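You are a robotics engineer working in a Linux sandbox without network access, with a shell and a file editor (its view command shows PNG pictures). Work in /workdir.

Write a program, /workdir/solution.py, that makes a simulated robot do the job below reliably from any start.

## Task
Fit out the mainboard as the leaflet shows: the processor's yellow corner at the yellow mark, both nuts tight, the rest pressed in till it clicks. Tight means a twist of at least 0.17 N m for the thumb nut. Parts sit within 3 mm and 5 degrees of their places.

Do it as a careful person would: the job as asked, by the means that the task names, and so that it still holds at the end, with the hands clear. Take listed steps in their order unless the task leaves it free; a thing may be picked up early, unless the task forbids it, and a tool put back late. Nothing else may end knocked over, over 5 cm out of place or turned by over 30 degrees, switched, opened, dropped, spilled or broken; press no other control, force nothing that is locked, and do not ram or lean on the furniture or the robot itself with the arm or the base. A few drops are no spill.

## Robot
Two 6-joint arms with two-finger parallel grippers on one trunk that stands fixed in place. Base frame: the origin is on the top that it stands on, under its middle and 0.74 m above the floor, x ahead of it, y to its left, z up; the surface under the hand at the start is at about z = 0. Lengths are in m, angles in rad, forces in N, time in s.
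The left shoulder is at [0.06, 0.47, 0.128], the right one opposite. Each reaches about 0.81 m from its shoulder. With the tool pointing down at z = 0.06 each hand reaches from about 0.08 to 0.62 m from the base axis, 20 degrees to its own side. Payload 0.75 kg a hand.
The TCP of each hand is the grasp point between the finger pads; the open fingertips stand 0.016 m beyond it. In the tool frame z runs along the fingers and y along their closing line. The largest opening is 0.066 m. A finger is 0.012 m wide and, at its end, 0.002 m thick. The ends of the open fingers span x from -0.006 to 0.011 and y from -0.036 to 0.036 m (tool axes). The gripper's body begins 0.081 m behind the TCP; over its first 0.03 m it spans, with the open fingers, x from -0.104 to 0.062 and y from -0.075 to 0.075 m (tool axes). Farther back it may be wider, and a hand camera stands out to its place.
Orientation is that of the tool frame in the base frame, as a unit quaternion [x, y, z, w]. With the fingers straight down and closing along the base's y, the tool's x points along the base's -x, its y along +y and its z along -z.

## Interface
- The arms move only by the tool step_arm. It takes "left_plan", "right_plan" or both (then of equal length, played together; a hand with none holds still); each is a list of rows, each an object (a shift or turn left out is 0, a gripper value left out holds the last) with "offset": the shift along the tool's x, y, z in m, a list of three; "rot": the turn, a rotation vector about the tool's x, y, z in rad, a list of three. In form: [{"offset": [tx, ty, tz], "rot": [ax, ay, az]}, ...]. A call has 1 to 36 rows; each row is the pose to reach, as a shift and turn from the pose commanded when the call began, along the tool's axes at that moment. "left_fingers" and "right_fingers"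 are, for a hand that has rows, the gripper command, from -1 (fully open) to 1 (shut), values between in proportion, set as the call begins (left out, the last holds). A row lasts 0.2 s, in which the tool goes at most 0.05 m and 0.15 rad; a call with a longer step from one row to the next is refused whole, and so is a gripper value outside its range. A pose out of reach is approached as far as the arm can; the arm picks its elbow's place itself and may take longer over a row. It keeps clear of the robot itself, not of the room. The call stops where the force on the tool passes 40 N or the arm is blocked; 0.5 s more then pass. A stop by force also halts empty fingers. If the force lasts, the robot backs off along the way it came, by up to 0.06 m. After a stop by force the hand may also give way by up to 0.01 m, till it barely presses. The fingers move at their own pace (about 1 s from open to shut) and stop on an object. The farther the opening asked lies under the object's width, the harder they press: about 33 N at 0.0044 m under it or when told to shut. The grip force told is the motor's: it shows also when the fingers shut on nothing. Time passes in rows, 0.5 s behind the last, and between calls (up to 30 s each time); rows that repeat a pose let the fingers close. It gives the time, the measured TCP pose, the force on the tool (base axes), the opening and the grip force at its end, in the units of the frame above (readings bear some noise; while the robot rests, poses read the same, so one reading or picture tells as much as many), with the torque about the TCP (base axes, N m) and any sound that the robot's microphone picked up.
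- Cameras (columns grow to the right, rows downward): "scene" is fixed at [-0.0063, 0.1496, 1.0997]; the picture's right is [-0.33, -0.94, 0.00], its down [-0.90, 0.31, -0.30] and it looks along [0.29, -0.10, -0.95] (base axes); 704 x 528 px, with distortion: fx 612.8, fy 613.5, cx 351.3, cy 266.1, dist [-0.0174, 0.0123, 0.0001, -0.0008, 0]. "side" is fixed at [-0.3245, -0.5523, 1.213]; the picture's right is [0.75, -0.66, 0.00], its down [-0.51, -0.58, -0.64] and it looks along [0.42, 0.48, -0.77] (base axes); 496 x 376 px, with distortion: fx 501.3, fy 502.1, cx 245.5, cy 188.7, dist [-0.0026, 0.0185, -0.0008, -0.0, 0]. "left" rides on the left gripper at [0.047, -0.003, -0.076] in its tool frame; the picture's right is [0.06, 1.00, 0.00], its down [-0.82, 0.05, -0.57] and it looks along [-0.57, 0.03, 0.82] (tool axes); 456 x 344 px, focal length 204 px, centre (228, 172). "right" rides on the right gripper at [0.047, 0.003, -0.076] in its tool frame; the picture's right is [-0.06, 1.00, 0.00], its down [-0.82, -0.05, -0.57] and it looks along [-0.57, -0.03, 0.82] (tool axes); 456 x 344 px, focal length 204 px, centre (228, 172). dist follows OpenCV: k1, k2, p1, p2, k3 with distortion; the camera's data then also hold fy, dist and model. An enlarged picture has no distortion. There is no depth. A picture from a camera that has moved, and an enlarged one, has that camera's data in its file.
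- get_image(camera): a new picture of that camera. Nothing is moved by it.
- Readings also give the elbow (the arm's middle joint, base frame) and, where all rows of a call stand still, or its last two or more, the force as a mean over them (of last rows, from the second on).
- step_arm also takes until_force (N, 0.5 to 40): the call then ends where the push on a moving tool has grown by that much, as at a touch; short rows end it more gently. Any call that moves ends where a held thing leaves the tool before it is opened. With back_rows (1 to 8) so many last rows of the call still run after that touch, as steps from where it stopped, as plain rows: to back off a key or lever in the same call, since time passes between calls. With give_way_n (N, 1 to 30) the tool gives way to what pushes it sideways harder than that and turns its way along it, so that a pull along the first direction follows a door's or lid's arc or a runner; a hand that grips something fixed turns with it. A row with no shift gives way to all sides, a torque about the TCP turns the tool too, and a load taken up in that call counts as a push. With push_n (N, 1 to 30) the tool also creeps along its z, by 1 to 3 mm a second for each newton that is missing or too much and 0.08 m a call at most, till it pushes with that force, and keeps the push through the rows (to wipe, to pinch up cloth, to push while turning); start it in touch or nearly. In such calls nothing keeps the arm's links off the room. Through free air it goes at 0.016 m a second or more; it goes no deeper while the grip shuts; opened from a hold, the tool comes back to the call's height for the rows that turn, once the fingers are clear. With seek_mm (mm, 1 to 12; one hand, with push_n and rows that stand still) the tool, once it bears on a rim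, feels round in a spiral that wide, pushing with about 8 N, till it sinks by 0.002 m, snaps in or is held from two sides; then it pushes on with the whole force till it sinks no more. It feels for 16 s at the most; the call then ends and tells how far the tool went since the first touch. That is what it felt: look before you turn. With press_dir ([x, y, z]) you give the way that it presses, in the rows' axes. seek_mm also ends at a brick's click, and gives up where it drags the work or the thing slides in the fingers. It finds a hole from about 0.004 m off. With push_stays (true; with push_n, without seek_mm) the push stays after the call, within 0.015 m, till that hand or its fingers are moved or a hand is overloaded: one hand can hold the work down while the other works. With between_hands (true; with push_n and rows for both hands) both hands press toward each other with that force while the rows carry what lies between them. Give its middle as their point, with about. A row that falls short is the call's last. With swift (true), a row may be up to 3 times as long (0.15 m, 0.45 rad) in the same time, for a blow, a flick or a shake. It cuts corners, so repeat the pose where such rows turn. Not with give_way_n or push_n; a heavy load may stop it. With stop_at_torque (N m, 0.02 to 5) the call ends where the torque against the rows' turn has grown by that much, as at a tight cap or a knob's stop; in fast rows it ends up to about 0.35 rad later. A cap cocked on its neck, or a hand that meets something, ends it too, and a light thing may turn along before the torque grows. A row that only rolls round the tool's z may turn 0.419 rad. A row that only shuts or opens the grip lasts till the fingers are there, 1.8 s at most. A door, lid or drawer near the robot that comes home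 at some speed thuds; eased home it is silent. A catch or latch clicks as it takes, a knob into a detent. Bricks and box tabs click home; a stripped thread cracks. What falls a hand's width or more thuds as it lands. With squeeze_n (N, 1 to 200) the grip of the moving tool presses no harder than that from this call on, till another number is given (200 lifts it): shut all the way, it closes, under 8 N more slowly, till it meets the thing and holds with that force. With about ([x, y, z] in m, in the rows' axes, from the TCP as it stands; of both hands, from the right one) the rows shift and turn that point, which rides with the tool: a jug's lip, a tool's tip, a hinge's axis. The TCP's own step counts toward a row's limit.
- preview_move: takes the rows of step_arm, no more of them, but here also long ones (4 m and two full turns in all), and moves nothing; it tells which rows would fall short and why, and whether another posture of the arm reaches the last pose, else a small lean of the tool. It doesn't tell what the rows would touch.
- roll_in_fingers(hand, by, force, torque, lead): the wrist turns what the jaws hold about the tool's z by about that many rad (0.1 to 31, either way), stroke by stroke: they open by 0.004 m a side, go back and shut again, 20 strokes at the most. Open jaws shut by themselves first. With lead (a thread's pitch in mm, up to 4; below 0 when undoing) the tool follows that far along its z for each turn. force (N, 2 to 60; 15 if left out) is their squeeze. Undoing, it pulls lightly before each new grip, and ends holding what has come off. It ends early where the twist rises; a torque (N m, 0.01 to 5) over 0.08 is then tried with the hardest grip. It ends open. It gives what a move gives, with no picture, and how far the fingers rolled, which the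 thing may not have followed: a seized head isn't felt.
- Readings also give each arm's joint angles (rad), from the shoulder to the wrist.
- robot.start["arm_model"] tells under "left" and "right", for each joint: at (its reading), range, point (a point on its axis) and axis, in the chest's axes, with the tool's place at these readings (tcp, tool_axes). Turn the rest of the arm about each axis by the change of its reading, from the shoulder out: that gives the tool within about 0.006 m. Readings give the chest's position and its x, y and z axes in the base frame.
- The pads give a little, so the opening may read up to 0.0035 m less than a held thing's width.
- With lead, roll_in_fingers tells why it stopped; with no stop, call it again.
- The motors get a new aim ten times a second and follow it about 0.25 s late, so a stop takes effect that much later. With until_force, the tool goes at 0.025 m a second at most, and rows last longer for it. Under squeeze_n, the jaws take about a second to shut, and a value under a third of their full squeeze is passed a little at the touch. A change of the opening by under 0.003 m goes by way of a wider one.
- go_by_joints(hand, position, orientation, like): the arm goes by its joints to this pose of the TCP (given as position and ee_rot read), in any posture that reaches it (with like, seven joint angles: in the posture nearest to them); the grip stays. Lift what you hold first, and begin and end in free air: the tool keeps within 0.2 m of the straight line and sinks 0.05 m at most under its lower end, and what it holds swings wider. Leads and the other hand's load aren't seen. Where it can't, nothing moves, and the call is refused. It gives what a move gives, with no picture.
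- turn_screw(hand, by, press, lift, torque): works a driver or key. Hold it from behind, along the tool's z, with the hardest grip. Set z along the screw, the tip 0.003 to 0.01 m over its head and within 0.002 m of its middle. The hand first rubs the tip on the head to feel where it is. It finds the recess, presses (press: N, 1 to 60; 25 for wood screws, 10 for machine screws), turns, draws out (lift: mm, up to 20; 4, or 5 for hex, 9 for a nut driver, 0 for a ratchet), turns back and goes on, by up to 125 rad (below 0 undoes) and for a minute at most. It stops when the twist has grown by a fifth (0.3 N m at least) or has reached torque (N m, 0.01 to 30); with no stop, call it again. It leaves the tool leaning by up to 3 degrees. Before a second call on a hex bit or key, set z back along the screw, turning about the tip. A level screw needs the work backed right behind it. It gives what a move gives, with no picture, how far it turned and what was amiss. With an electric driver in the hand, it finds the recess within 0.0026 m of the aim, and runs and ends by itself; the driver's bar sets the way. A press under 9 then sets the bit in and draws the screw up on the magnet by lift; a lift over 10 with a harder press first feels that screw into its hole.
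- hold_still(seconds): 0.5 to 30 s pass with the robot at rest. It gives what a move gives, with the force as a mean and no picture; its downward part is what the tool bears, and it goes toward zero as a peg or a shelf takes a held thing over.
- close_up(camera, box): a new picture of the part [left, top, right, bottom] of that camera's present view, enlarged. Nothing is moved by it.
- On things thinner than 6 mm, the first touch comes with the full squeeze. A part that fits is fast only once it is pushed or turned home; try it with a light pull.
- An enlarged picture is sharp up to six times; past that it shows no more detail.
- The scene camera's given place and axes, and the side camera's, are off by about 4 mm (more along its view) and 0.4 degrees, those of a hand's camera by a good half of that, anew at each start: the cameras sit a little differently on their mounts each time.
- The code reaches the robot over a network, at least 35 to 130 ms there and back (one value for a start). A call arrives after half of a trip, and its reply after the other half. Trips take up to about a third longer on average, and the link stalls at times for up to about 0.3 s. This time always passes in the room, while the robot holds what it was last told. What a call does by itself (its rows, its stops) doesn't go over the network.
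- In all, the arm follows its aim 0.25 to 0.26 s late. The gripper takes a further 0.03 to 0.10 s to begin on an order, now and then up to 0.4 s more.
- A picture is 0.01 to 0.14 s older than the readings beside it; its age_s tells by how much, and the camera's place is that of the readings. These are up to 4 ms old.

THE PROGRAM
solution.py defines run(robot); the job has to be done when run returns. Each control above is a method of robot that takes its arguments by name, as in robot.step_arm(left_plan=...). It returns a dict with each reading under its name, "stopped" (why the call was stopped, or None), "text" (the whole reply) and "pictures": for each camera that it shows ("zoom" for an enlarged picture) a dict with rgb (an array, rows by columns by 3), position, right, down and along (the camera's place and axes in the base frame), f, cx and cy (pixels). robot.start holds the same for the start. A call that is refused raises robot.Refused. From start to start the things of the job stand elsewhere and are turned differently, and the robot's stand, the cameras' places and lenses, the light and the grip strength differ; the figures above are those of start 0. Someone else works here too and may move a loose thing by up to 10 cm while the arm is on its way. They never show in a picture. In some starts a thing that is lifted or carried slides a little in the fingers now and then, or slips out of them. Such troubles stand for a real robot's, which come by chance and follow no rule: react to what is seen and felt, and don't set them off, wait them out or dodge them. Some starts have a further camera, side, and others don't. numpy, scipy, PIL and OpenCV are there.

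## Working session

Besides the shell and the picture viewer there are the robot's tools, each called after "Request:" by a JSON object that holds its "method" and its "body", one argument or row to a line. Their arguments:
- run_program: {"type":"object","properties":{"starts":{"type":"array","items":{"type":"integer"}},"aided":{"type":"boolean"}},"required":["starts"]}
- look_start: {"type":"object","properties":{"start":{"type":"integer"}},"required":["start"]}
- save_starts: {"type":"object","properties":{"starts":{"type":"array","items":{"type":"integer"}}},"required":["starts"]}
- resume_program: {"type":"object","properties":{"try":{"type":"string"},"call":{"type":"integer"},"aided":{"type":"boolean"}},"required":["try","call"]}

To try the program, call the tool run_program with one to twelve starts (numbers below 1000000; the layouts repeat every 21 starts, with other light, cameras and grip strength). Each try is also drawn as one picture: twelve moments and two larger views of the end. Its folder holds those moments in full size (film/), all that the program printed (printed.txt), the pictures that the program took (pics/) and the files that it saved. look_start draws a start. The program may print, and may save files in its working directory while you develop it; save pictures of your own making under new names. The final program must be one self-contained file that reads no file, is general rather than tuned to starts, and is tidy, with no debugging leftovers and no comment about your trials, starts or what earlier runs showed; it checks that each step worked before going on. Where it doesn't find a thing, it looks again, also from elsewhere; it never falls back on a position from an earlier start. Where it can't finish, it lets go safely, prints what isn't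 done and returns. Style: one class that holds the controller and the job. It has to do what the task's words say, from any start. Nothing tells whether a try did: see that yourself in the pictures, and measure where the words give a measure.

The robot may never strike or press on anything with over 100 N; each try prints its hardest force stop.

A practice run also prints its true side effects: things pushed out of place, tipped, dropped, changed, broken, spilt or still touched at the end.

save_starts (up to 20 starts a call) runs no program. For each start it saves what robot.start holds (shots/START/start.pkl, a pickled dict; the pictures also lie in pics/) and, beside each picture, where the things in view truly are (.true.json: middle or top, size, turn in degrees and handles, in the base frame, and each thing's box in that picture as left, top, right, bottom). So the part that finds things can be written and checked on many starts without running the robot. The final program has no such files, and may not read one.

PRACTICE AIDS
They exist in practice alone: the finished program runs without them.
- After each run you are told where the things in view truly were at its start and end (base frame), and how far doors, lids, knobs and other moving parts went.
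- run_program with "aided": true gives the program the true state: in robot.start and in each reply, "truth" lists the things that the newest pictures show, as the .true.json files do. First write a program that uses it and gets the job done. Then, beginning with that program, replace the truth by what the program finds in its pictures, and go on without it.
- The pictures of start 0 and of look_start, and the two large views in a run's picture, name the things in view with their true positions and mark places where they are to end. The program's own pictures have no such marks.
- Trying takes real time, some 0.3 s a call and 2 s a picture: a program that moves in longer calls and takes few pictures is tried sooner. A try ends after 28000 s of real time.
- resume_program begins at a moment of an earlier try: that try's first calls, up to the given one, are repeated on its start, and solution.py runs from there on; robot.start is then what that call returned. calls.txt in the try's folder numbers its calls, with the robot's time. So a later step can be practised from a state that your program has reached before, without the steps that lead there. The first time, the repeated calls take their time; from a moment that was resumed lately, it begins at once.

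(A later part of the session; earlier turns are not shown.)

```bash
cd /workdir; cat src/d_arm.py src/e_parts.py
```

```text
# ---------------------------------------------------------------- arms

class Arm:
    """The kinematics of one arm, and what has been learnt of the errors in its readings.

    Angles are those that the readings imply. The errors are a shift of the base (3), offsets of the
    joints (6) and a step of the camera on its mount (6); they are fitted to sightings of the board.
    """

    DOUBT = np.r_[15 * MM, 15 * MM, 7 * MM, 0.035, 0.012, 0.012, 0.08, 0.04, 0.04, [2.7 * MM] * 3, [0.3 * DEG] * 3]
    NOISE = np.diag([0.6 * MM] * 3 + [0.15 * DEG] * 3) ** 2
    PLAY = np.array([0.005, 0.0095, 0.0055, 0.001, 0.001, 0.004])
    SAG = np.array([[-7, -2, -4, -12, -8, -10], [7, 32, 24, 12, 8, 10]]) * 1e-3
    STIFFNESS = np.array([60, 250, 240, 42, 60, 20])

    def __init__(self, hand, start):
        self.hand, model = hand, start["arm_model"][hand]
        T, points, limits = pose(start["chest position"]), [], []
        for at, span, point, axis in zip(*(np.array(model[key]) for key in ("at", "range", "point", "axis"))):
            if span[1] > span[0]:
                points.append(apply(T, point))
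                limits.append(np.sort(span * np.sign(np.sum(T[:3, :3] @ axis))))
                T = T @ pose(point, turn(-at * axis / norm(axis))) @ pose(-point)
        self.shoulder, self.upper = points[1], (points[2] - points[1]) * (1, 0, 1)
        self.forearm, self.palm = norm(points[4] - points[2]), norm(apply(T, model["tcp"]) - points[4])
        self.low, self.high = np.array(limits).T
        self.errors, self.covariance, self.sightings = np.zeros(15), np.diag(self.DOUBT ** 2), []
        self.read(start)
        self.lens = View(start["pictures"][hand])
        self.mount = inv(self.forward(self.angles)) @ self.lens.pose
        self.sag = self.SAG.mean(0)
        self.aim = self.angles - self.sag
        self.load, self.grasp, self.jolted, self.calibrated = None, None, False, False

    def read(self, reply):
        rotation = Rotation.from_quat(reply[self.hand + "_ee_rot"]).as_matrix()
        self.angles = self.inverse(pose(reply[self.hand + "_position"], rotation))
        self.opening, self.squeeze = reply[self.hand + "_opening"], reply[self.hand + "_grip_force"]
        self.force = np.array(reply.get(self.hand + "_mean force", reply[self.hand + "_force"]))
        self.twist = reply[self.hand + "_torque"] @ -rotation[:, 2]

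    def elbow(self, angles):
        return self.shoulder + Rotation.from_euler("ZY", angles[..., :2]).as_matrix() @ self.upper

    def forward(self, angles):
        forearm = Rotation.from_euler("ZY", np.stack([angles[..., 0], angles[..., 1] + angles[..., 2]], -1))
        rotation = (forearm * Rotation.from_euler("ZYZ", angles[..., 3:])).as_matrix()
        return pose(self.elbow(angles) + self.forearm * forearm.apply(UP) + self.palm * rotation[..., 2], rotation)

    def inverse(self, T):
        """The angles with the elbow up and the wrist bent forward; out of reach, the elbow passes its limit."""
        wrist = T[..., :3, 3] - self.palm * T[..., :3, 2] - self.shoulder
        upper, lean, length = norm(self.upper), np.arctan2(self.upper[0], self.upper[2]), norm(wrist)
        bend = np.arccos(np.clip((length ** 2 - upper ** 2 - self.forearm ** 2) / (2 * upper * self.forearm), -1, 1))
        waist = np.arctan2(wrist[..., 1], wrist[..., 0])
        pitch = (np.arctan2(norm(wrist[..., :2]), wrist[..., 2])
                 - np.arctan2(self.forearm * np.sin(bend), upper + self.forearm * np.cos(bend)))
        forearm = Rotation.from_euler("ZY", np.stack([waist, pitch + bend], -1)).as_matrix()
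        R = np.swapaxes(forearm, -1, -2) @ T[..., :3, :3]
        return np.stack([waist, pitch - lean, bend + lean, np.arctan2(R[..., 1, 2], R[..., 0, 2]),
                         np.arccos(np.clip(R[..., 2, 2], -1, 1)), np.arctan2(R[..., 2, 1], -R[..., 2, 0])], -1)

    def tool(self, angles=None, errors=None):
        """Where the tool truly is."""
        angles, errors = self.angles if angles is None else angles, self.errors if errors is None else errors
        return shifted(self.forward(angles + errors[3:9]), errors[:3])

    def body(self):
        """The arm's links and hand as (shape, pose) pairs."""
        tool = self.tool()
        joints = [self.shoulder, self.elbow(self.angles), apply(tool, -self.palm * UP)]
        return ([(LINK, pose(a, swing(UP, b - a))) for a, b in zip(joints, joints[1:])]
                + [(HAND_BODY, tool), (fingers(self.opening, 3), tool)])

    def camera(self, angles=None, errors=None):
        errors = self.errors if errors is None else errors
        return self.tool(angles, errors) @ nudged(self.mount, errors[9:])

    def view(self):
        self.lens.pose = self.camera()
        return self.lens

    def solve(self, T):
        """The angles that bring the tool truly to T."""
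        return self.inverse(shifted(T, -self.errors[:3])) - self.errors[3:9]

    def straight(self, start, goal):
        """The angles along a straight way of the tool."""
        step = gap(goal, start)
        return self.solve(nudged(start, np.linspace(0, step, 2 + int(norm(step[:3]) / 0.01 + norm(step[3:]) / 0.05))[1:]))

    def rising(self, T, height):
        """The angles on the way straight up from T to this height, as far as the arm goes."""
        path = self.solve(shifted(T, UP * np.arange(0, max(height - T[2, 3], 1e-6), 0.01)[:, None]))
        return path[:1 + np.cumprod(self.room(path[1:]) > 0.03).sum()] if len(path) > 1 else path

    def aims(self, path, wrench):
        """The commands for a list of angles: each joint is led by its play and by what it yields to the wrench."""
        recent = path[1:] - path[np.maximum(np.arange(1, len(path)) - 3, 0)]
        return path[1:] - self.sag + self.PLAY * np.clip(recent / 0.002, -1, 1) + self.give(wrench)

    def give(self, wrench):
        """How far the commands must lead the joints for the tool to push with this wrench."""
        return wrench @ gap(self.forward(self.angles + 1e-6 * np.eye(6)), self.forward(self.angles)).T / 1e-6 / self.STIFFNESS

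    def room(self, angles):
        """How far (rad) the angles stay inside the range in which the arm moves well."""
        low = np.maximum(self.low, [-2.0, -1.5, 0.5, -2.2, 0.3, -3.0])
        both = np.stack([angles, angles + self.errors[3:9]])
        return np.minimum(both - low, np.minimum(self.high, [2.0, 1.2, 2.9, 2.2, 2.2, 3.0]) - both).min((0, -1))

    def fouls_base(self, angles, opening):
        """Whether the hand would come nearer to the arm's own base than the robot lets it."""
        points = apply(self.forward(angles), hand_skin(opening, 15))
        allowed = np.interp(points[:, 2], (0.02, 0.05, 0.1, 0.2, 0.25), (0.127, 0.119, 0.103, 0.103, 0.05))
        return np.any(norm(points[:, :2] - self.shoulder[:2]) < allowed)

    def slopes(self, angles):
        here = self.camera(angles)
        return np.stack([gap(self.camera(angles, self.errors + 1e-6 * e), here) for e in np.eye(15)], -1) / 1e-6

    def camera_doubt(self, angles):
        slopes = self.slopes(angles)
        return slopes @ self.covariance @ np.swapaxes(slopes, -1, -2) + self.NOISE

    def learn(self, angles, camera, covariance):
        """Takes in that the camera was found at this pose, and fits the errors anew."""
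        self.sightings.append((angles, camera, np.linalg.inv(covariance + self.NOISE)))
        angles, cameras, firmness = map(np.array, zip(*self.sightings))
        for step in range(4):
            miss, slopes = gap(cameras, self.camera(angles)), self.slopes(angles)
            weight = 1 / (1 + (step > 1) * np.einsum("ni,nij,nj->n", miss, firmness, miss) / 20)
            pull = np.einsum("n,nik,nij->nkj", weight, slopes, firmness)
            self.covariance = np.linalg.inv(np.diag(self.DOUBT ** -2.0) + (pull @ slopes).sum(0))
            self.errors = self.errors + self.covariance @ (np.einsum("nkj,nj->k", pull, miss)
                                                           - self.errors / self.DOUBT ** 2)


# ---------------------------------------------------------------- things and the ways to hold them

TIP = np.array([1.75, 0, 16]) * MM
WIDEST = 66 * MM
SURE = 0.13

Grasp = collections.namedtuple("Grasp", "tool width cost")


class Thing:
    def __init__(self, shape, T=None):
        self.shape, self.pose = shape, T


class Part(Thing):
    """A part of the kit. Its seat on the board is x, y, z (mm) and yaw (degrees); it fits in `turns` equal turns.

    `rim` is the height over the seat at which a part rests that has missed it, and `force` is what makes it click.
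    `grasps` serve to put it in, `spare` ones to move it about, and `thumbs` to press on its top.
    `slots` are its places in the foam holder, and `needs` names the part that has to be in before it.
    """

    def __init__(self, name, shape, seat, turns, grasps, spare, rim, force=0, thumbs=(), slots=(), needs=None):
        super().__init__(shape)
        self.name, self.needs, self.rim, self.force = name, needs, rim * MM, force
        self.grasps, self.spare, self.thumbs = grasps, spare, thumbs
        self.seats = [flat_pose(*np.array(seat[:3]) * MM, (seat[3] + 360 * k / turns) * DEG) for k in range(turns)]
        self.slots = [flat_pose(0, 0, 0, a) @ flat_pose(*np.array(slot[:3]) * MM, slot[3] * DEG + b)
                      for slot in slots for a in (0, np.pi) for b in (0, np.pi)[:3 - turns]]
        self.faces = [shape.resting(down) for down in (-UP, Y, -Y, X, -X, UP)]
        self.rests = self.faces[1:3] if slots else self.faces[:1]
        if shape is PROCESSOR:
            self.rests = [pose(-REST.low * UP)]
        if shape in (NETWORK_CARD, SOUND_CARD):
            self.rests = [shape.resting(side * Y + lean * UP) for side in SIDES for lean in (-0.4, 0, 0.4)]
        self.skin = shape.skin(8)
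        self.seat, self.merit, self.decoys, self.fast, self.done = None, 0, [], False, False

    def around(self, margin=12 * MM):
        return np.array(list(itertools.product(*zip(self.shape.low - margin, self.shape.high + margin))))

    def has_entered(self, miss):
        """Whether it has found its way in, if it is by this step off its seat."""
        if self.shape is PROCESSOR:
            return abs(miss[:2]).max() < 1.1 * MM and miss[2] + self.shape.high[0] * abs(miss[3:5]).sum() < 1.9 * MM
        highest = 3.5 * MM if self.shape is COOLER else 0.6 * self.rim + 2.5 * MM
        return norm(miss[:2]) < 2.7 * MM and miss[2] < highest and norm(miss[3:5]) < 10 * DEG

    def look_alikes(self):
        """The steps about its middle that leave its outline much the same."""
        size = self.shape.high - self.shape.low
        quarters = 4 // len(self.seats) if abs(size[0] - size[1]) < MM else 2 // len(self.seats)
        turns = [turn(UP * k * 2 * np.pi / len(self.seats) / quarters) for k in range(1, quarters)]
        if abs(self.pose[2, 2]) < 0.7:
            turns += [turn(X * np.pi), turn(Y * np.pi)]
        return [pose(self.shape.middle - R @ self.shape.middle, R) for R in [np.eye(3)] + turns]


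def pinch(place, axis, width, leans=(0, 0), out=UP):
    """The ways to put the fingertips at this place (mm) of a part, coming from `out` and leaning about the axis."""
    grasps = []
    for angle in np.arange(leans[0], leans[1] + 1, 6) * DEG:
        along = turn(axis * angle) @ -out
        for closing in (axis, -axis):
            R = np.array([np.cross(closing, along), closing, along]).T
            cost = min(abs(angle) / 0.3, 3) + norm(np.array(place[:2])) / 20
            grasps.append(Grasp(pose(np.array(place) * MM - R @ TIP, R), width * MM, cost))
    return grasps


def all_round(height, width, ways, lean=0):
    axes = [turn(UP * np.pi * k / ways) @ X for k in range(ways)]
    return [grasp for axis in axes for grasp in pinch((0, 0, height), axis, width, (-lean, lean))]


def flatways(places, depth, height):
    """The ways to take a flat part across its height when it lies on either face; deep ones are better."""
    return [grasp._replace(cost=grasp.cost + 1.3 * (depth - deep)) for x in places for side in SIDES for deep in {depth, 1.6}
            for grasp in pinch((x, -deep * side, height / 2), UP, height, (-30, 30), side * Y)]


def kit():
    """The parts in the order of the leaflet."""
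    nut = dict(turns=12, grasps=all_round(10.5, 24, 6, 12), spare=all_round(10.5, 24, 6, 180), rim=17.5, needs="cooler")
    memory = dict(turns=1, grasps=[grasp for x in (0, -15, 15) for grasp in pinch((x, 0, 20), Y, 6.7, (-42, 42))],
                  spare=flatways((-44, -22, 0, 22, 44), 1.6, 36), rim=6.2, force=32,
                  thumbs=pinch((0, 0, 36), X, 66, (-6, 6)), slots=[(-30, 30, 10, 90), (10, 30, 10, 90)])
    card = dict(turns=1, grasps=[grasp for x in (0, 12, -12) for grasp in pinch((x, 0, 27), Y, 8, (-42, 42))],
                spare=flatways((-32, -16, 0, 16, 32), 5, 50), rim=6.2, force=34,
                thumbs=pinch((0, 0, 50), X, 66, (-6, 6)), slots=[(0, -60, 10, 0), (0, -100, 10, 0)])
    sink = ([grasp for y in (0, -7, 7) for grasp in pinch((0, y, 11.5), X, 27.9, (-42, 42))]
            + [grasp for x in (-9, 9) for grasp in pinch((x, 0, 11.5), Y, 27.9, (-12, 12))])
    stick = pinch((0, 0, 30), Y, 7.2, (-42, 42)) + pinch((0, 0, 30), X, 17, (-54, 54))
    return [
        Part("processor", PROCESSOR, (-22, 22, 23, 0), 1, pinch((0, 0, 2.8), Y, 30, (-6, 6)), all_round(2.8, 30, 2, 12), 2.7),
        Part("cooler", COOLER, (-22, 22, 29, 0), 2, all_round(22, 52, 2, 30), all_round(22, 52, 2, 180), 19.5,
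             needs="processor"),
        Part("first nut", NUT, (-22, 65, 34, 0), **nut),
        Part("second nut", NUT, (-22, -21, 34, 0), **nut),
        Part("beeper", BEEPER, (21, -30, 22.5, 0), 12, all_round(4, 13.6, 6, 18), all_round(6, 13.6, 6, 180), 4.7, 18,
             all_round(13, 4, 6)),
        Part("fan", FAN, (-22, 22, 65.5, 0), 4, all_round(4, 49.8, 2, 18), all_round(7, 49.8, 2, 180), 6, 26,
             all_round(15, 46, 2), needs="cooler"),
        Part("first memory module", MEMORY, (45, 18, 20.7, 90), **memory),
        Part("second memory module", MEMORY, (75, 18, 20.7, 90), **memory),
        Part("network card", NETWORK_CARD, (-36, -48, 20.7, 0), **card),
        Part("sound card", SOUND_CARD, (-36, -76, 20.7, 0), **card),
        Part("heat sink", SINK, (37, -69, 20.2, 0), 2, sink, all_round(8, 27.9, 2, 180), 1.6, 22, pinch((0, 0, 17), Y, 16)),
        Part("boot stick", STICK, (73, -68, 22.5, 0), 2, stick, pinch((0, 0, 30), X, 17, (-180, 180)), 10.5, 30,
             pinch((0, 0, 47), X, 9, (-6, 6)), [(46, 30, 5, 0)]),
    ]
```

```bash
cd /workdir; cat src/g_finding.py src/g_seeing.py
```

```text
    # ------------------------------------------------------------ finding things

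    def shoot(self, camera, box):
        """An enlarged picture of a part of a camera's view."""
        picture = self.call("close_up", camera=camera, box=[int(v) for v in box])["pictures"]["zoom"]
        if camera == "scene":
            return View(picture, self.tints[camera], self.left.body() + self.right.body())
        arm = getattr(self, camera)
        view = View(picture, self.tints[camera], [(fingers(arm.opening, 1.5), arm.tool())])
        view.pose = arm.camera()
        return view

    def chart(self, camera, whole):
        """Takes enlarged pictures of all the table that shows in a camera's whole view."""
        pixels = whole.project(Chart.grid(0.02).reshape(-1, 3))
        pixels, size = pixels[whole.holds(pixels)], whole.size / 2.6
        last = np.maximum(pixels.max(0) - size, 0)
        first = np.minimum(pixels.min(0), last)
        corners = itertools.product(*map(np.linspace, first, last, 2 + ((last - first) / (0.82 * size)).astype(int)))
        boxes = [(*corner, *(corner + size)) for corner in corners
                 if np.all(abs(pixels - corner - size / 2) < 0.41 * size, 1).any()]
        return Chart([self.shoot(camera, box) for box in [(0, 0, *whole.size)] + boxes])

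    def charts(self):
        """Yields charts of the table: by the scene camera with the left arm in two places, then by the left hand."""
        for swung in (0.75, 1.9):
            self.park(self.right), self.park(self.left, swung)
            self.overview = self.chart("scene", View(self.robot.start["pictures"]["scene"]))
            self.leaflets += [Thing(LEAFLET, T) for T in self.overview.leaflets()
                              if all(abs(T[1, 3] - known.pose[1, 3]) > 0.3 for known in self.leaflets)]
            self.place_board(self.spot(self.overview, self.board))
            if self.board.pose is not None:
                self.holder.pose = self.spot(self.overview, self.holder)
                yield self.overview
        if self.board.pose is None:
            raise Trouble("the board is nowhere to be seen")
        self.employ(self.left)
        for place in ((0.22, 0.3, 0), (0.42, 0.44, 0), (0.44, 0.14, 0), (0.2, -0.02, 0), (0.4, -0.08, 0)):
            self.face(self.left, np.array(place), 0.3)
            chart = self.chart("left", self.left.view())
            if self.holder.pose is None:
                self.holder.pose = self.spot(chart, self.holder)
            yield chart

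    def survey(self, wanted, upset=False):
        """Looks for these parts till all are surely found; they may have been upset."""
        for number, chart in enumerate(self.charts()):
            for fallen in (False, False, True)[:2 + upset]:
                self.identify(chart, [part for part in wanted if part.merit < SURE], fallen)
            if all(part.merit >= SURE for part in wanted) and (self.leaflets or number):
                break
        self.clutter = self.overview.clutter(self.scenery())

    def spot(self, chart, thing):
        """The pose of the board or the holder; it stays what it was unless the chart clearly shows another."""
        others = self.scenery(self.board, self.holder, *self.parts)
        (likeness, guess), = chart.candidates(thing.shape, yawed(np.eye(4), 1), 1, chart.hidden_by(others))
        fit = max((Fit(chart.views[:1], thing.shape, guess @ T, spread(4, 6, 0.1, 0.05), others, 800)
                   for T in yawed(np.eye(4), 1)[::6]), key=lambda fit: fit.score)
        self.log('spot', len(thing.shape.solids), '%.2f %.2f' % (likeness, fit.score), fit.pose[:2, 3] * 1e3, yaw_of(fit.pose) / DEG)
        if likeness < 0.33 or fit.score < 0.25:
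            return thing.pose
        if thing.pose is not None and norm(apply(fit.pose, thing.shape.corners) - apply(thing.pose, thing.shape.corners)).max() < 6 * MM:
            return thing.pose
        return flat_pose(*fit.pose[:2, 3], 0, yaw_of(fit.pose))

    def matches(self, chart, part, fallen):
        """The places in a chart that look like the part, as it is laid out or else fallen, each as (merit, pose)."""
        unsure = [other for other in self.parts if other.merit < SURE]
        on_board = chart.hidden_by([(BOARD, self.board.pose)])
        barred = chart.hidden_by(self.scenery(self.board, self.holder, self.rest, *unsure) + part.decoys)
        rests = [T for rest in (part.faces if fallen else part.rests)
                 for T in yawed(rest, len(part.seats) if rest[2, 2] > 0.9 else 1)]
        guesses = chart.candidates(part.shape, rests, 5, barred | on_board)
        if fallen:
            guesses += chart.candidates(part.shape, shifted(np.array(rests), UP * 0.024), 3, barred | ~on_board)
        guesses = [(likeness, T, spread(4, 6, 4, 8) if fallen or T[2, 2] < 0.9 else spread(4, 6, 0.4, 0.1))
                   for likeness, T in guesses]
        if self.holder.pose is not None and not fallen:
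            guesses += [(0.8, self.holder.pose @ slot, spread(1.5, 1, 0.4, 0.5)) for slot in part.slots]
        others, found = self.scenery(self.rest, *unsure), []
        for likeness, T, doubt in guesses:
            view = chart.view_of(part.shape, T)
            fit = locate(view, part.shape, T, doubt, others, 600)
            found.append((likeness * fit.score * hue_match(view, part.shape, fit.pose, others), fit.pose))
        return found

    def identify(self, chart, parts, fallen):
        """Gives these parts the best places in a chart that no other part has a better claim to."""
        kinds = {part.shape: part for part in parts}
        found = {shape: self.matches(chart, part, fallen) for shape, part in kinds.items()}
        claims = [(merit, T, part) for part in parts for merit, T in found[part.shape]]
        for merit, T, part in sorted(claims, key=lambda claim: -claim[0]):
            rivals = [other for other in self.parts if other is not part and other.pose is not None
                      and other.shape.distance(apply(inv(other.pose) @ T, part.shape.middle[None]), MM) < MM]
            if merit > max([0.04, part.merit] + [other.merit for other in rivals]):
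                for other in rivals:
                    other.pose, other.merit = None, 0
                part.pose, part.merit = T, merit
        self.log('identify', fallen, *['%s %.2f %s' % (p.name, p.merit, p.pose is not None and (np.round(apply(p.pose, p.shape.middle) * 1e3), np.round(p.pose[2, :3], 1))) for p in parts]) if parts else None

    def inspect(self, part):
        """Looks at a loose part from close by, and finds just how it lies. Returns whether it is there."""
        middle, others = apply(part.pose, part.shape.middle), self.scenery(part, self.rest)
        still = spread(5, 5, 0.4, 0.1) if part.pose[2, 2] > 0.999 else spread(5, 5, 3, 4)
        for _ in range(2):
            self.face(self.left, middle, 0.17)
            view = self.look(self.left, apply(part.pose, part.around(0.04)))
            fits = [(locate(view, part.shape, part.pose @ twin, doubt, others, 2000), handicap)
                    for twin in part.look_alikes() for doubt, handicap in ((still, 0), (spread(6, 6, 7, 10), 0.07))]
            merits = [(fit.score - handicap) * hue_match(view, part.shape, fit.pose, others) for fit, handicap in fits]
            fit = fits[np.argmax(merits)][0]
            self.note('inspect ' + part.name, self.left, [view], fit, others)
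            self.log('  merits', np.array(merits), mmdeg(gap(fit.pose, part.pose)))
            if max(merits) > 0.22:
                part.pose, part.merit = fit.pose, 1
                return True
        return False

    def find(self, part):
        """Makes sure where a loose part is; if it is not where it was, the whole table is searched."""
        if part.pose is None or not self.inspect(part):
            part.pose, part.merit = None, 0
            self.survey([part], upset=True)
            if part.pose is None or not self.inspect(part):
                part.decoys = [] if part.pose is None else part.decoys + [(part.shape, part.pose)]
                part.pose, part.merit = None, 0
                raise Trouble("it is nowhere to be seen")

    # ------------------------------------------------------------ seeing with a hand's camera

    def look(self, arm, points=None):
        """A picture from the hand, enlarged around the points if there are any."""
        whole = arm.view()
        pixels = np.array([(0, 0), whole.size]) if points is None else np.clip(whole.project(points), 0, whole.size)
        half = whole.size / 2 * np.clip(np.max(np.ptp(pixels, axis=0) / whole.size), 0.2, 1)
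        middle = np.clip((pixels.min(0) + pixels.max(0)) / 2, half, whole.size - half)
        return self.shoot(arm.hand, (*(middle - half), *(middle + half)))

    def vantages(self, arm, centre, near, far, lean):
        """Postures in which the hand's camera looks at a point from so far away, leaning by up to so much."""
        around, spin, leans, distances = self.random.rand(4, 4000, 1)
        back = turn(UP * around * 2 * np.pi) @ turn(X * leans * lean)
        tools = pose(centre + back[..., 2] * (near + (far - near) * distances),
                     back @ turn(UP * spin * 2 * np.pi) @ turn(X * (np.pi + 0.15))) @ inv(arm.mount)
        postures, margin = arm.solve(tools), 0.03 if arm.calibrated else 0.06
        postures = [angles for angles in postures[(arm.room(postures) > 0.15) & (abs(postures[:, 3]) < 1.3)][:200]
                    if self.clearance(apply(arm.tool(angles), hand_skin(WIDEST, 15)), margin) >= margin
                    and not arm.fouls_base(angles, WIDEST)]
        if not postures:
            raise Trouble("the hand's camera cannot be brought there")
        return np.array(postures)

    def face(self, arm, centre, distance, lean=0.2):
        """Brings the hand's camera to look at a point from about so far and so steeply, and from a new side."""
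        postures = self.vantages(arm, centre, distance - 0.02, distance + 0.12, 0.9)
        sights = arm.camera(postures)[:, :3, 3] - centre
        cost = (abs(np.arccos(sights[:, 2] / norm(sights)) - lean) + 6 * abs(norm(sights) - distance)
                + 0.2 * abs(postures - arm.angles).max(1) + (norm(sights + centre - arm.camera()[:3, 3]) < 0.05)
                + 2 * (cast(self.scenery(), centre + UP * 0.03, sights - UP * 0.03)[0] < 1))
        self.travel(arm, arm.tool(postures[cost.argmin()]), WIDEST)

    def sight_board(self, arm, views):
        """Learns the arm's errors from the board. Returns the board's pose as the arm sees it from here."""
        camera, board = arm.camera(), self.board.pose
        there = lever(board[:3, 3] - camera[:3, 3])
        doubt = np.linalg.cholesky(there @ arm.camera_doubt(arm.angles) @ there.T) * 1.5
        others = self.scenery(self.board)
        fit = Fit(views[:1], BOARD, board, doubt, others, 2000)
        fit = Fit(views, BOARD, fit.pose, spread(3, 1.5), others, 0)
        self.note("board", arm, views, fit, others)
        if fit.score < 0.33:
            return None
        if arm.calibrated and norm(gap(fit.pose, board)[[0, 1, 5]] / (1, 1, 10)) > 2 * MM:
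            self.log('BOARD MOVED', mmdeg(gap(fit.pose, board)))
            self.place_board(flat_pose(*fit.pose[:2, 3], 0, yaw_of(fit.pose)))
        back = np.linalg.inv(there)
        seen = self.board.pose @ inv(fit.pose) @ camera
        arm.learn(arm.angles, seen, back @ fit.covariance @ back.T)
        for view in views:
            view.pose = arm.camera()
        return arm.camera() @ inv(seen) @ self.board.pose

    def place_board(self, T):
        self.board.pose = T
        for part in self.parts:
            if part.seat is not None:
                part.pose = T @ part.seat

    def calibrate(self, arm):
        """Looks at the board from postures that tell most about the arm's errors, till they are well known."""
        far = np.clip(norm(self.board.pose[:3, 3] - arm.shoulder) / 0.25 - 2, 0, 1)
        postures = self.vantages(arm, self.board.pose[:3, 3], 0.22, 0.3 + 0.1 * far, 0.7 + 0.3 * far)
        for _ in range(min(12, len(postures))):
            gain = np.linalg.slogdet(arm.camera_doubt(postures))[1]
            best = np.argmax(gain - 1.2 * abs(postures - arm.angles).max(1))
            self.travel(arm, arm.tool(postures[best]), WIDEST)
            self.sight_board(arm, [self.look(arm), self.look(arm, apply(self.board.pose, BOARD.corners * 0.6))])
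            postures = np.delete(postures, best, 0)
            if len(arm.sightings) >= 6:
                arm.calibrated = True
                self.log('errors', arm.hand, arm.errors * 1e3)
                return
        raise Trouble("the hand's camera does not find the board")

    def sight_part(self, arm, part, doubt):
        """Finds a lying part anew from close by. Returns whether it is there."""
        views = [self.look(arm, apply(part.pose, part.around()))]
        others = self.scenery(part)
        fit = locate(views[0], part.shape, part.pose, doubt, others, 1500)
        self.note(part.name, arm, views, fit, others)
        if fit.score > 0.25:
            part.pose = fit.pose
        return fit.score > 0.25

    def sight_load(self, arm, view):
        """Finds how the part sits between the fingers; it is taken to have slid only where that shows clearly."""
        tool, others = arm.tool(), self.scenery(arm.load)
        axes = lever(tool[:3, :3] @ (arm.grasp[:3, 3] - TIP)) @ np.kron(np.eye(2), tool[:3, :3])
        firm, loose, wild = (
            locate(view, arm.load.shape, tool @ arm.grasp, axes * doubt * np.repeat((MM, DEG), 3), others, 800)
            for doubt in ((0.5, 1.2, 1.2, 0.5, 0.15, 0.6), (3, 1.2, 4, 1, 4, 1), (6, 3, 6, 5, 10, 4)))
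        fit = loose if loose.score > firm.score + 0.05 or arm.jolted else firm
        fit = wild if wild.score > fit.score + 0.12 else fit
        self.note("held " + arm.load.name, arm, [view], fit, others)
        self.log('  firm %.2f loose %.2f wild %.2f' % (firm.score, loose.score, wild.score), mmdeg(gap(inv(tool) @ fit.pose, arm.grasp)))
        if fit.score > 0.25:
            arm.grasp, arm.jolted = inv(tool) @ fit.pose, False
        return fit.score > 0.25

    def sight_seated(self, arm, part, board=None):
        """How far a part on the board is from its seat, in the seat's axes, and that seat's pose as the arm sees it."""
        view = self.look(arm, apply(self.board.pose @ part.seat, part.around()))
        if board is None:
            board = self.need_board(arm, [self.look(arm), view])
        others = [(shape, board @ inv(self.board.pose) @ T) for shape, T in self.scenery(part)]
        fit = Fit([view], part.shape, board @ part.seat, spread(1.5, 1.5, 3, 2), others, 1500)
        self.note('seated ' + part.name, arm, [view], fit, others)
        miss = gap(inv(board @ part.seat) @ fit.pose, np.eye(4))
        self.log('SEATED', part.name, '%.2f' % fit.score, mmdeg(miss))
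        return (miss if fit.score > 0.25 else np.ones(6)), board @ part.seat

    def need_board(self, arm, views):
        board = self.sight_board(arm, views)
        if board is None:
            raise Trouble("the board is not where it was seen")
        return board
```

```bash
cd /workdir; cat src/h_handling.py
```

```text
    # ------------------------------------------------------------ taking hold

    def strain(self, arm, T):
        """How awkward it is to bring the tool down to T; infinite where the arm cannot."""
        angles = arm.solve(T)
        room = np.minimum(arm.room(angles), arm.room(arm.solve(shifted(T, UP * 0.05))))
        return np.where(room > 0.04, abs(angles[..., 3]) + abs(angles[..., 5]) / 4 + 0.1 / (abs(room) + 0.05), np.inf)

    def elbow_room(self, part, T, width):
        """The opening that keeps the fingers best clear of the part and all else at T, and by how much."""
        openings = np.minimum(width + np.array([16, 12, 8, 5]) * MM, WIDEST)
        clear = [min((opening - width) / 2, self.clearance(apply(T, hand_skin(opening, 5)), 8 * MM, part))
                 for opening in openings]
        return openings[np.argmax(np.array(clear) + 0.05 * openings)], max(clear)

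    def choose_grasp(self, arm, part, grasps, goals):
        """The best (grasp, goal) for taking the part from where it is to one of the goals, or None.

        After a setback, chance has a say in the choice.
        """
        strains = self.strain(arm, part.pose @ np.array([grasp.tool for grasp in grasps]))
        grasps = [grasp._replace(cost=grasp.cost + strain + self.random.rand() * min(self.setbacks, 3))
                  for grasp, strain in zip(grasps, strains) if strain < np.inf]
        grasps = [grasp._replace(cost=grasp.cost + self.crowding(arm, part, part.pose, grasp))
                  for grasp in sorted(grasps, key=lambda grasp: grasp.cost)[:120]]
        if not (grasps and len(goals)):
            return None
        tools = np.array([grasp.tool for grasp in grasps])
        costs = np.array([[grasp.cost for grasp in grasps] + self.strain(arm, goal @ tools) for goal in goals])
        best, choice = np.inf, None
        for g, k in zip(*np.unravel_index(np.argsort(costs, None)[:200], costs.shape)):
            if costs[g, k] >= best:
                break
            cost = costs[g, k] + self.crowding(arm, part, goals[g], grasps[k])
            if cost < best:
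                best, choice = cost, (grasps[k], goals[g])
        return choice

    def crowding(self, arm, part, T, grasp):
        """A cost for the want of room round the hand when it holds the part at T."""
        opening, clear = self.elbow_room(part, T @ grasp.tool, grasp.width)
        if clear < -2.5 * MM or arm.fouls_base(arm.solve(T @ grasp.tool), opening):
            return np.inf
        return max(0, 4 - clear / MM) ** 2 / 6

    def take(self, arm, part, grasp, rise=0.4, lean=0.1):
        """Shuts the fingers on the part, guided by sight; its height (mm) and tilt (degrees) are in so much doubt."""
        opening = self.elbow_room(part, part.pose @ grasp.tool, grasp.width)[0]
        out = part.pose[2, :3] - grasp.tool[:3, 1] * (part.pose[2, :3] @ grasp.tool[:3, 1])
        out /= norm(out)
        depth = (part.shape.corners @ out).max() - apply(grasp.tool, TIP) @ out
        self.travel(arm, part.pose @ shifted(grasp.tool, out * max(0.05, depth + 0.025)), WIDEST)
        for doubt, distance, pace in ((6, depth + 6 * MM, 1.0), (2, 0, 0.4)):
            if not self.sight_part(arm, part, spread(doubt, doubt, rise, lean)):
                raise Trouble("it is not where it was seen")
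            if self.line(arm, part.pose @ shifted(grasp.tool, out * distance), pace, opening=opening):
                raise Trouble("the hand does not get there")
        self.settle(arm, part.pose @ grasp.tool, 1.0 * MM, 2)
        self.log('at grasp', mmdeg(gap(part.pose @ grasp.tool, arm.tool())), arm.force)
        self.grip(arm, 0)
        self.log('gripped', arm.opening, arm.squeeze, 'width', grasp.width)
        if not 0.85 * grasp.width - 3.5 * MM < arm.opening < grasp.width + 9 * MM:
            raise Trouble("the fingers did not get hold of it")
        arm.load, arm.grasp = part, inv(arm.tool()) @ part.pose

    def pick(self, arm, part, grasp):
        self.take(arm, part, grasp, *((3, 3) if abs(part.pose[2, 2]) < 0.9 else ()))
        self.line(arm, shifted(arm.tool(), UP * 0.05), 0.5)
        self.check_hold(arm)
        if part.shape is PROCESSOR and 8 * MM < part.pose[2, 3] < 18 * MM:
            self.rest.pose = part.pose

    def check_hold(self, arm):
        if arm.opening < 2 * MM:
            raise Trouble("it has slipped out of the fingers")

    def let_go(self, arm, way=UP * 0.045):
        part = arm.load
        part.pose = arm.tool() @ arm.grasp
        self.ease(arm)
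        self.grip(arm, self.elbow_room(part, arm.tool(), arm.opening + 1 * MM)[0])
        arm.load = None
        self.line(arm, shifted(arm.tool(), way), 0.6)

    def fetch(self, part):
        """Gets the part into the left hand, fit for putting it in. Returns the seat that suits the grasp."""
        goals = [self.board.pose @ seat for seat in part.seats]
        for _ in range(3):
            choice = self.choose_grasp(self.left, part, part.grasps, goals)
            if choice:
                self.pick(self.left, part, choice[0])
                return inv(self.board.pose) @ choice[1]
            if self.hand_over(part, goals):
                return part.seats[0]
            self.lay_anew(part)
            self.find(part)
        raise Trouble("there is no way to take it")

    def hand_over(self, part, goals):
        """Takes a lying part by one end with the right hand and gives it to the left. Returns whether that can be done."""
        left, right = self.left, self.right
        ends = [grasp for grasp in part.spare
                if abs(apply(grasp.tool, TIP)[0]) > 0.03 and grasp.tool[0, 2] * grasp.tool[0, 3] < 0.003]
        meeting = pose((0.27, 0, 0.12), turn(-X * np.pi / 4) @ turn(UP * np.pi * (part.pose[2, 1] > 0)))
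        choice = ends and self.choose_grasp(right, part, ends, [meeting])
        if not choice:
            return False
        self.employ(right)
        self.pick(right, part, choice[0])
        self.travel(right, meeting @ inv(right.grasp))
        if not self.sight_load(right, self.look(right, apply(right.tool() @ right.grasp, part.around()))):
            raise Trouble("it is no longer in the fingers")
        giver = Thing(Shape(fingers(right.opening, 2).solids + HAND_BODY.solids), right.tool())
        part.pose, right.load = right.tool() @ right.grasp, None
        self.fixtures.append(giver)
        try:
            choice = self.choose_grasp(left, part, part.grasps, goals)
            if not choice:
                raise Trouble("the left hand cannot take it over")
            self.log('take over', apply(choice[0].tool, TIP) * 1e3, choice[0].tool[:3, 2], self.elbow_room(part, part.pose @ choice[0].tool, choice[0].width))
            self.take(left, part, choice[0], 5, 1.5)
        finally:
            self.fixtures.remove(giver)
            right.load = None if left.load else part
        self.grip(right, WIDEST)
        self.line(right, right.tool() @ pose((0, 0, -0.06)), 0.6)
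        self.park(right)
        self.check_hold(left)
        return True

    def free_places(self, part, faces, shared):
        """Poses in which the part would rest on one of these faces, with room round it; if asked, for both hands."""
        spots = np.array(list(itertools.product(np.arange(0.14, 0.45, 0.03), np.arange(-0.06, 0.5, 0.03), [0])))
        spots = spots[(spots[:, 0] < 0.28) & (spots[:, 1] < 0.04)] if shared else spots
        rooms = [self.distance(spot[None] + UP * 5 * MM, 0.08, part) - 0.05 * norm(spot - (0.25, 0.2, 0)) for spot in spots]
        places = [shifted(T, spot) for spot in spots[np.argsort(rooms)[-8:]] for face in faces for T in yawed(face, 1)[::3]]
        return [T for T in places if self.distance(apply(T, part.skin) * (1, 1, 0.3), 0.012, part) >= 0.012]

    def lay(self, arm, goal):
        """Sets the load down on the table."""
        self.travel(arm, shifted(goal, UP * 0.03) @ inv(arm.grasp))
        self.line(arm, goal @ inv(arm.grasp), 0.3, wrench=np.zeros(6))
        self.let_go(arm)
        self.employ(self.left)

    def lay_anew(self, part):
        """Moves a part to where it is better to take: a flat one to between the arms, any other towards upright."""
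        for faces in (part.faces[1:3],) if part.slots else (part.faces[:1], part.faces[1:5]):
            for arm in self.arms:
                goals = self.free_places(part, faces, part.shape is not STICK and bool(part.slots) or arm is self.right)
                choice = self.choose_grasp(arm, part, part.spare, goals)
                if choice:
                    self.employ(arm)
                    self.pick(arm, part, choice[0])
                    return self.lay(arm, choice[1])
        raise Trouble("neither hand can take it")

    def put_aside(self, arm):
        """Sets the load down at a free place, the way up that it is held."""
        part = arm.load
        part.pose = arm.tool() @ arm.grasp
        goals = self.free_places(part, [max(part.faces, key=lambda face: face[2, :3] @ part.pose[2, :3])], False)
        choice = self.choose_grasp(arm, part, [Grasp(inv(arm.grasp), arm.opening, 0)], goals)
        if choice:
            return self.lay(arm, choice[1])
        below = self.clearance(np.vstack([apply(part.pose, part.skin), apply(arm.tool(), hand_skin(WIDEST, 15))]), 0.3)
        self.line(arm, shifted(arm.tool(), -UP * below), 0.3)
        self.let_go(arm)

    # ------------------------------------------------------------ putting in

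    def line_up(self, arm, seat):
        """Brings the load just over its seat, by sight. Returns the seat's pose as the arm sees it."""
        part = arm.load
        self.travel(arm, shifted(self.board.pose @ seat, UP * (part.rim + 0.03)) @ inv(arm.grasp))
        for _ in range(2):
            self.check_hold(arm)
            near = apply(arm.tool() @ arm.grasp, part.around())
            views = [self.look(arm), self.look(arm, np.vstack([near, apply(self.board.pose @ seat, part.around())]))]
            if not self.sight_load(arm, views[1]):
                raise Trouble("it is no longer in the fingers")
            place = self.need_board(arm, views) @ seat
            goal = shifted(place, UP * (part.rim + 5 * MM)) @ inv(arm.grasp)
            self.line(arm, goal, 0.5)
            self.settle(arm, goal)
        return place

    def offset(self, arm, seat):
        """Where the load is, in the axes of its seat."""
        return (inv(seat) @ arm.tool() @ arm.grasp)[:3, 3]

    def touch_down(self, arm, seat):
        """Sets the load lightly on its seat, again and again till it lands true. Returns whether it did."""
        part, lead, clicks = arm.load, np.zeros(3), self.clicks
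        for _ in range(6):
            over, under = (shifted(seat, lead + UP * (part.rim + z * MM)) @ inv(arm.grasp) for z in (4, -2.5))
            if lead.any():
                self.line(arm, shifted(arm.tool(), UP * max(over[2, 3] - arm.tool()[2, 3], 3 * MM)), 0.4)
            if norm(gap(over, arm.tool())[:2]) > 0.7 * MM:
                self.line(arm, over, 0.4)
            self.line(arm, under, 0.12, wrench=np.zeros(6))
            miss = self.offset(arm, seat)
            self.log('touch', where(self, arm, seat), arm.force)
            if self.clicks > clicks or abs(miss[:2]).max() < (0.9 if miss[2] > part.rim - 1.8 * MM else 1.6) * MM:
                return True
            if miss[2] > part.rim + 3 * MM:
                break
            lead[:2] = np.clip(lead[:2] - 0.4 * (seat[:3, :3] @ miss)[:2], -2.5 * MM, 2.5 * MM)
        return False

    def lower(self, arm, seat):
        """Lets the load down from where it has touched, as far as it goes under a light push. Returns its height."""
        height = self.offset(arm, seat)[2]
        for _ in range(8):
            here = arm.tool() @ arm.grasp
            goal = pose(here[:3, 3] - UP * np.clip(height + 2 * MM, 2 * MM, 7 * MM), seat[:3, :3]) @ inv(arm.grasp)
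            self.line(arm, goal, 0.12, wrench=np.zeros(6))
            if self.offset(arm, seat)[2] > height - 1.5 * MM:
                self.push(arm, goal, 3, np.eye(3)[:2] * 1.5)
            before, height = height, self.offset(arm, seat)[2]
            if height > before - 1.5 * MM:
                break
        self.log('  lower', where(self, arm, seat), arm.force)
        self.ease(arm)
        return height

    def press_in(self, arm, seat):
        """Presses the load in from where it has touched down, till it clicks. Returns whether it has entered."""
        part, clicks = arm.load, self.clicks
        size = (part.shape.high - part.shape.low)[:2]
        sway = seat[:3, :2].T * np.maximum(size / size.max(), 0.4)[:, None] * np.clip(size.max() / 0.025, 1.5, 4)
        arm.jolted, first = True, self.offset(arm, seat)[2]
        for force in np.arange(5, min(part.force, max(0.85 * arm.squeeze, 18)), 6):
            here = arm.tool() @ arm.grasp
            stopped = self.push(arm, pose(here[:3, 3] - UP * MM, seat[:3, :3]) @ inv(arm.grasp), force,
                                sway * min(1, force / 10))
            miss = self.offset(arm, seat)
            self.log('  bear', force, where(self, arm, seat), arm.force)
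            if self.clicks > clicks or stopped or miss[2] < -2 * MM or abs(miss[:2]).max() > 3 * MM:
                break
        self.ease(arm)
        sunk = miss[2] < max(0.6 * part.rim, 2.5 * MM, min(first, part.rim + MM) - 1.5 * MM)
        return self.clicks > clicks or (sunk and abs(miss[:2]).max() < 2.5 * MM)

    def press_home(self, arm, part, height):
        """Presses on the top of a part that stands this high with both fingertips, which also levels it."""
        thumbs = min(part.thumbs, key=lambda way: way.cost + self.strain(arm, part.pose @ way.tool))
        self.travel(arm, shifted(part.pose @ thumbs.tool, UP * 0.03), thumbs.width)
        goal, clicks = self.need_board(arm, [self.look(arm)]) @ part.seat @ thumbs.tool, self.clicks
        self.line(arm, shifted(goal, UP * (height + 5 * MM)), 0.5)
        self.settle(arm, shifted(goal, UP * (height + 5 * MM)))
        self.line(arm, shifted(goal, UP * (height - MM)), 0.12, wrench=np.zeros(6))
        start = arm.tool()
        for force in part.force * np.array([0.25, 0.5, 0.75, 1, 1]):
            stopped = self.push(arm, pose(np.r_[start[:2, 3], arm.tool()[2, 3] - MM], goal[:3, :3]), force, np.zeros((2, 3)))
            self.log('  thumbs', force, mmdeg(gap(arm.tool(), goal)), arm.force)
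            if self.clicks > clicks or stopped or norm(gap(arm.tool(), start)[:2]) > 4 * MM:
                break
        self.ease(arm)
        self.line(arm, shifted(arm.tool(), UP * 0.045), 0.6)
        part.fast = part.fast or self.clicks > clicks

    def put_in(self, arm, seat):
        """Brings the load into its seat and lets go. A try that misses is made again, a little to one side."""
        part, clicks = arm.load, self.clicks
        longest = np.argmax((part.shape.high - part.shape.low)[:2])
        for wander in (0, 0, 0.8, -0.8, 0, 1.5, -1.5):
            place = self.line_up(arm, seat)
            if self.touch_down(arm, place @ pose(np.eye(3)[longest] * wander * MM)):
                if part.force:
                    entered = self.clicks > clicks or self.press_in(arm, place)
                else:
                    entered = part.rim < 5 * MM or self.lower(arm, place) < 0.55 * part.rim
                if entered:
                    self.let_go(arm)
                    part.seat, part.pose, part.fast = seat, self.board.pose @ seat, self.clicks > clicks
                    return
            self.log('RETRY')
            self.line(arm, shifted(arm.tool(), UP * (part.rim + 0.015 - self.offset(arm, place)[2])), 0.3)
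        raise Trouble("it does not go in")
```

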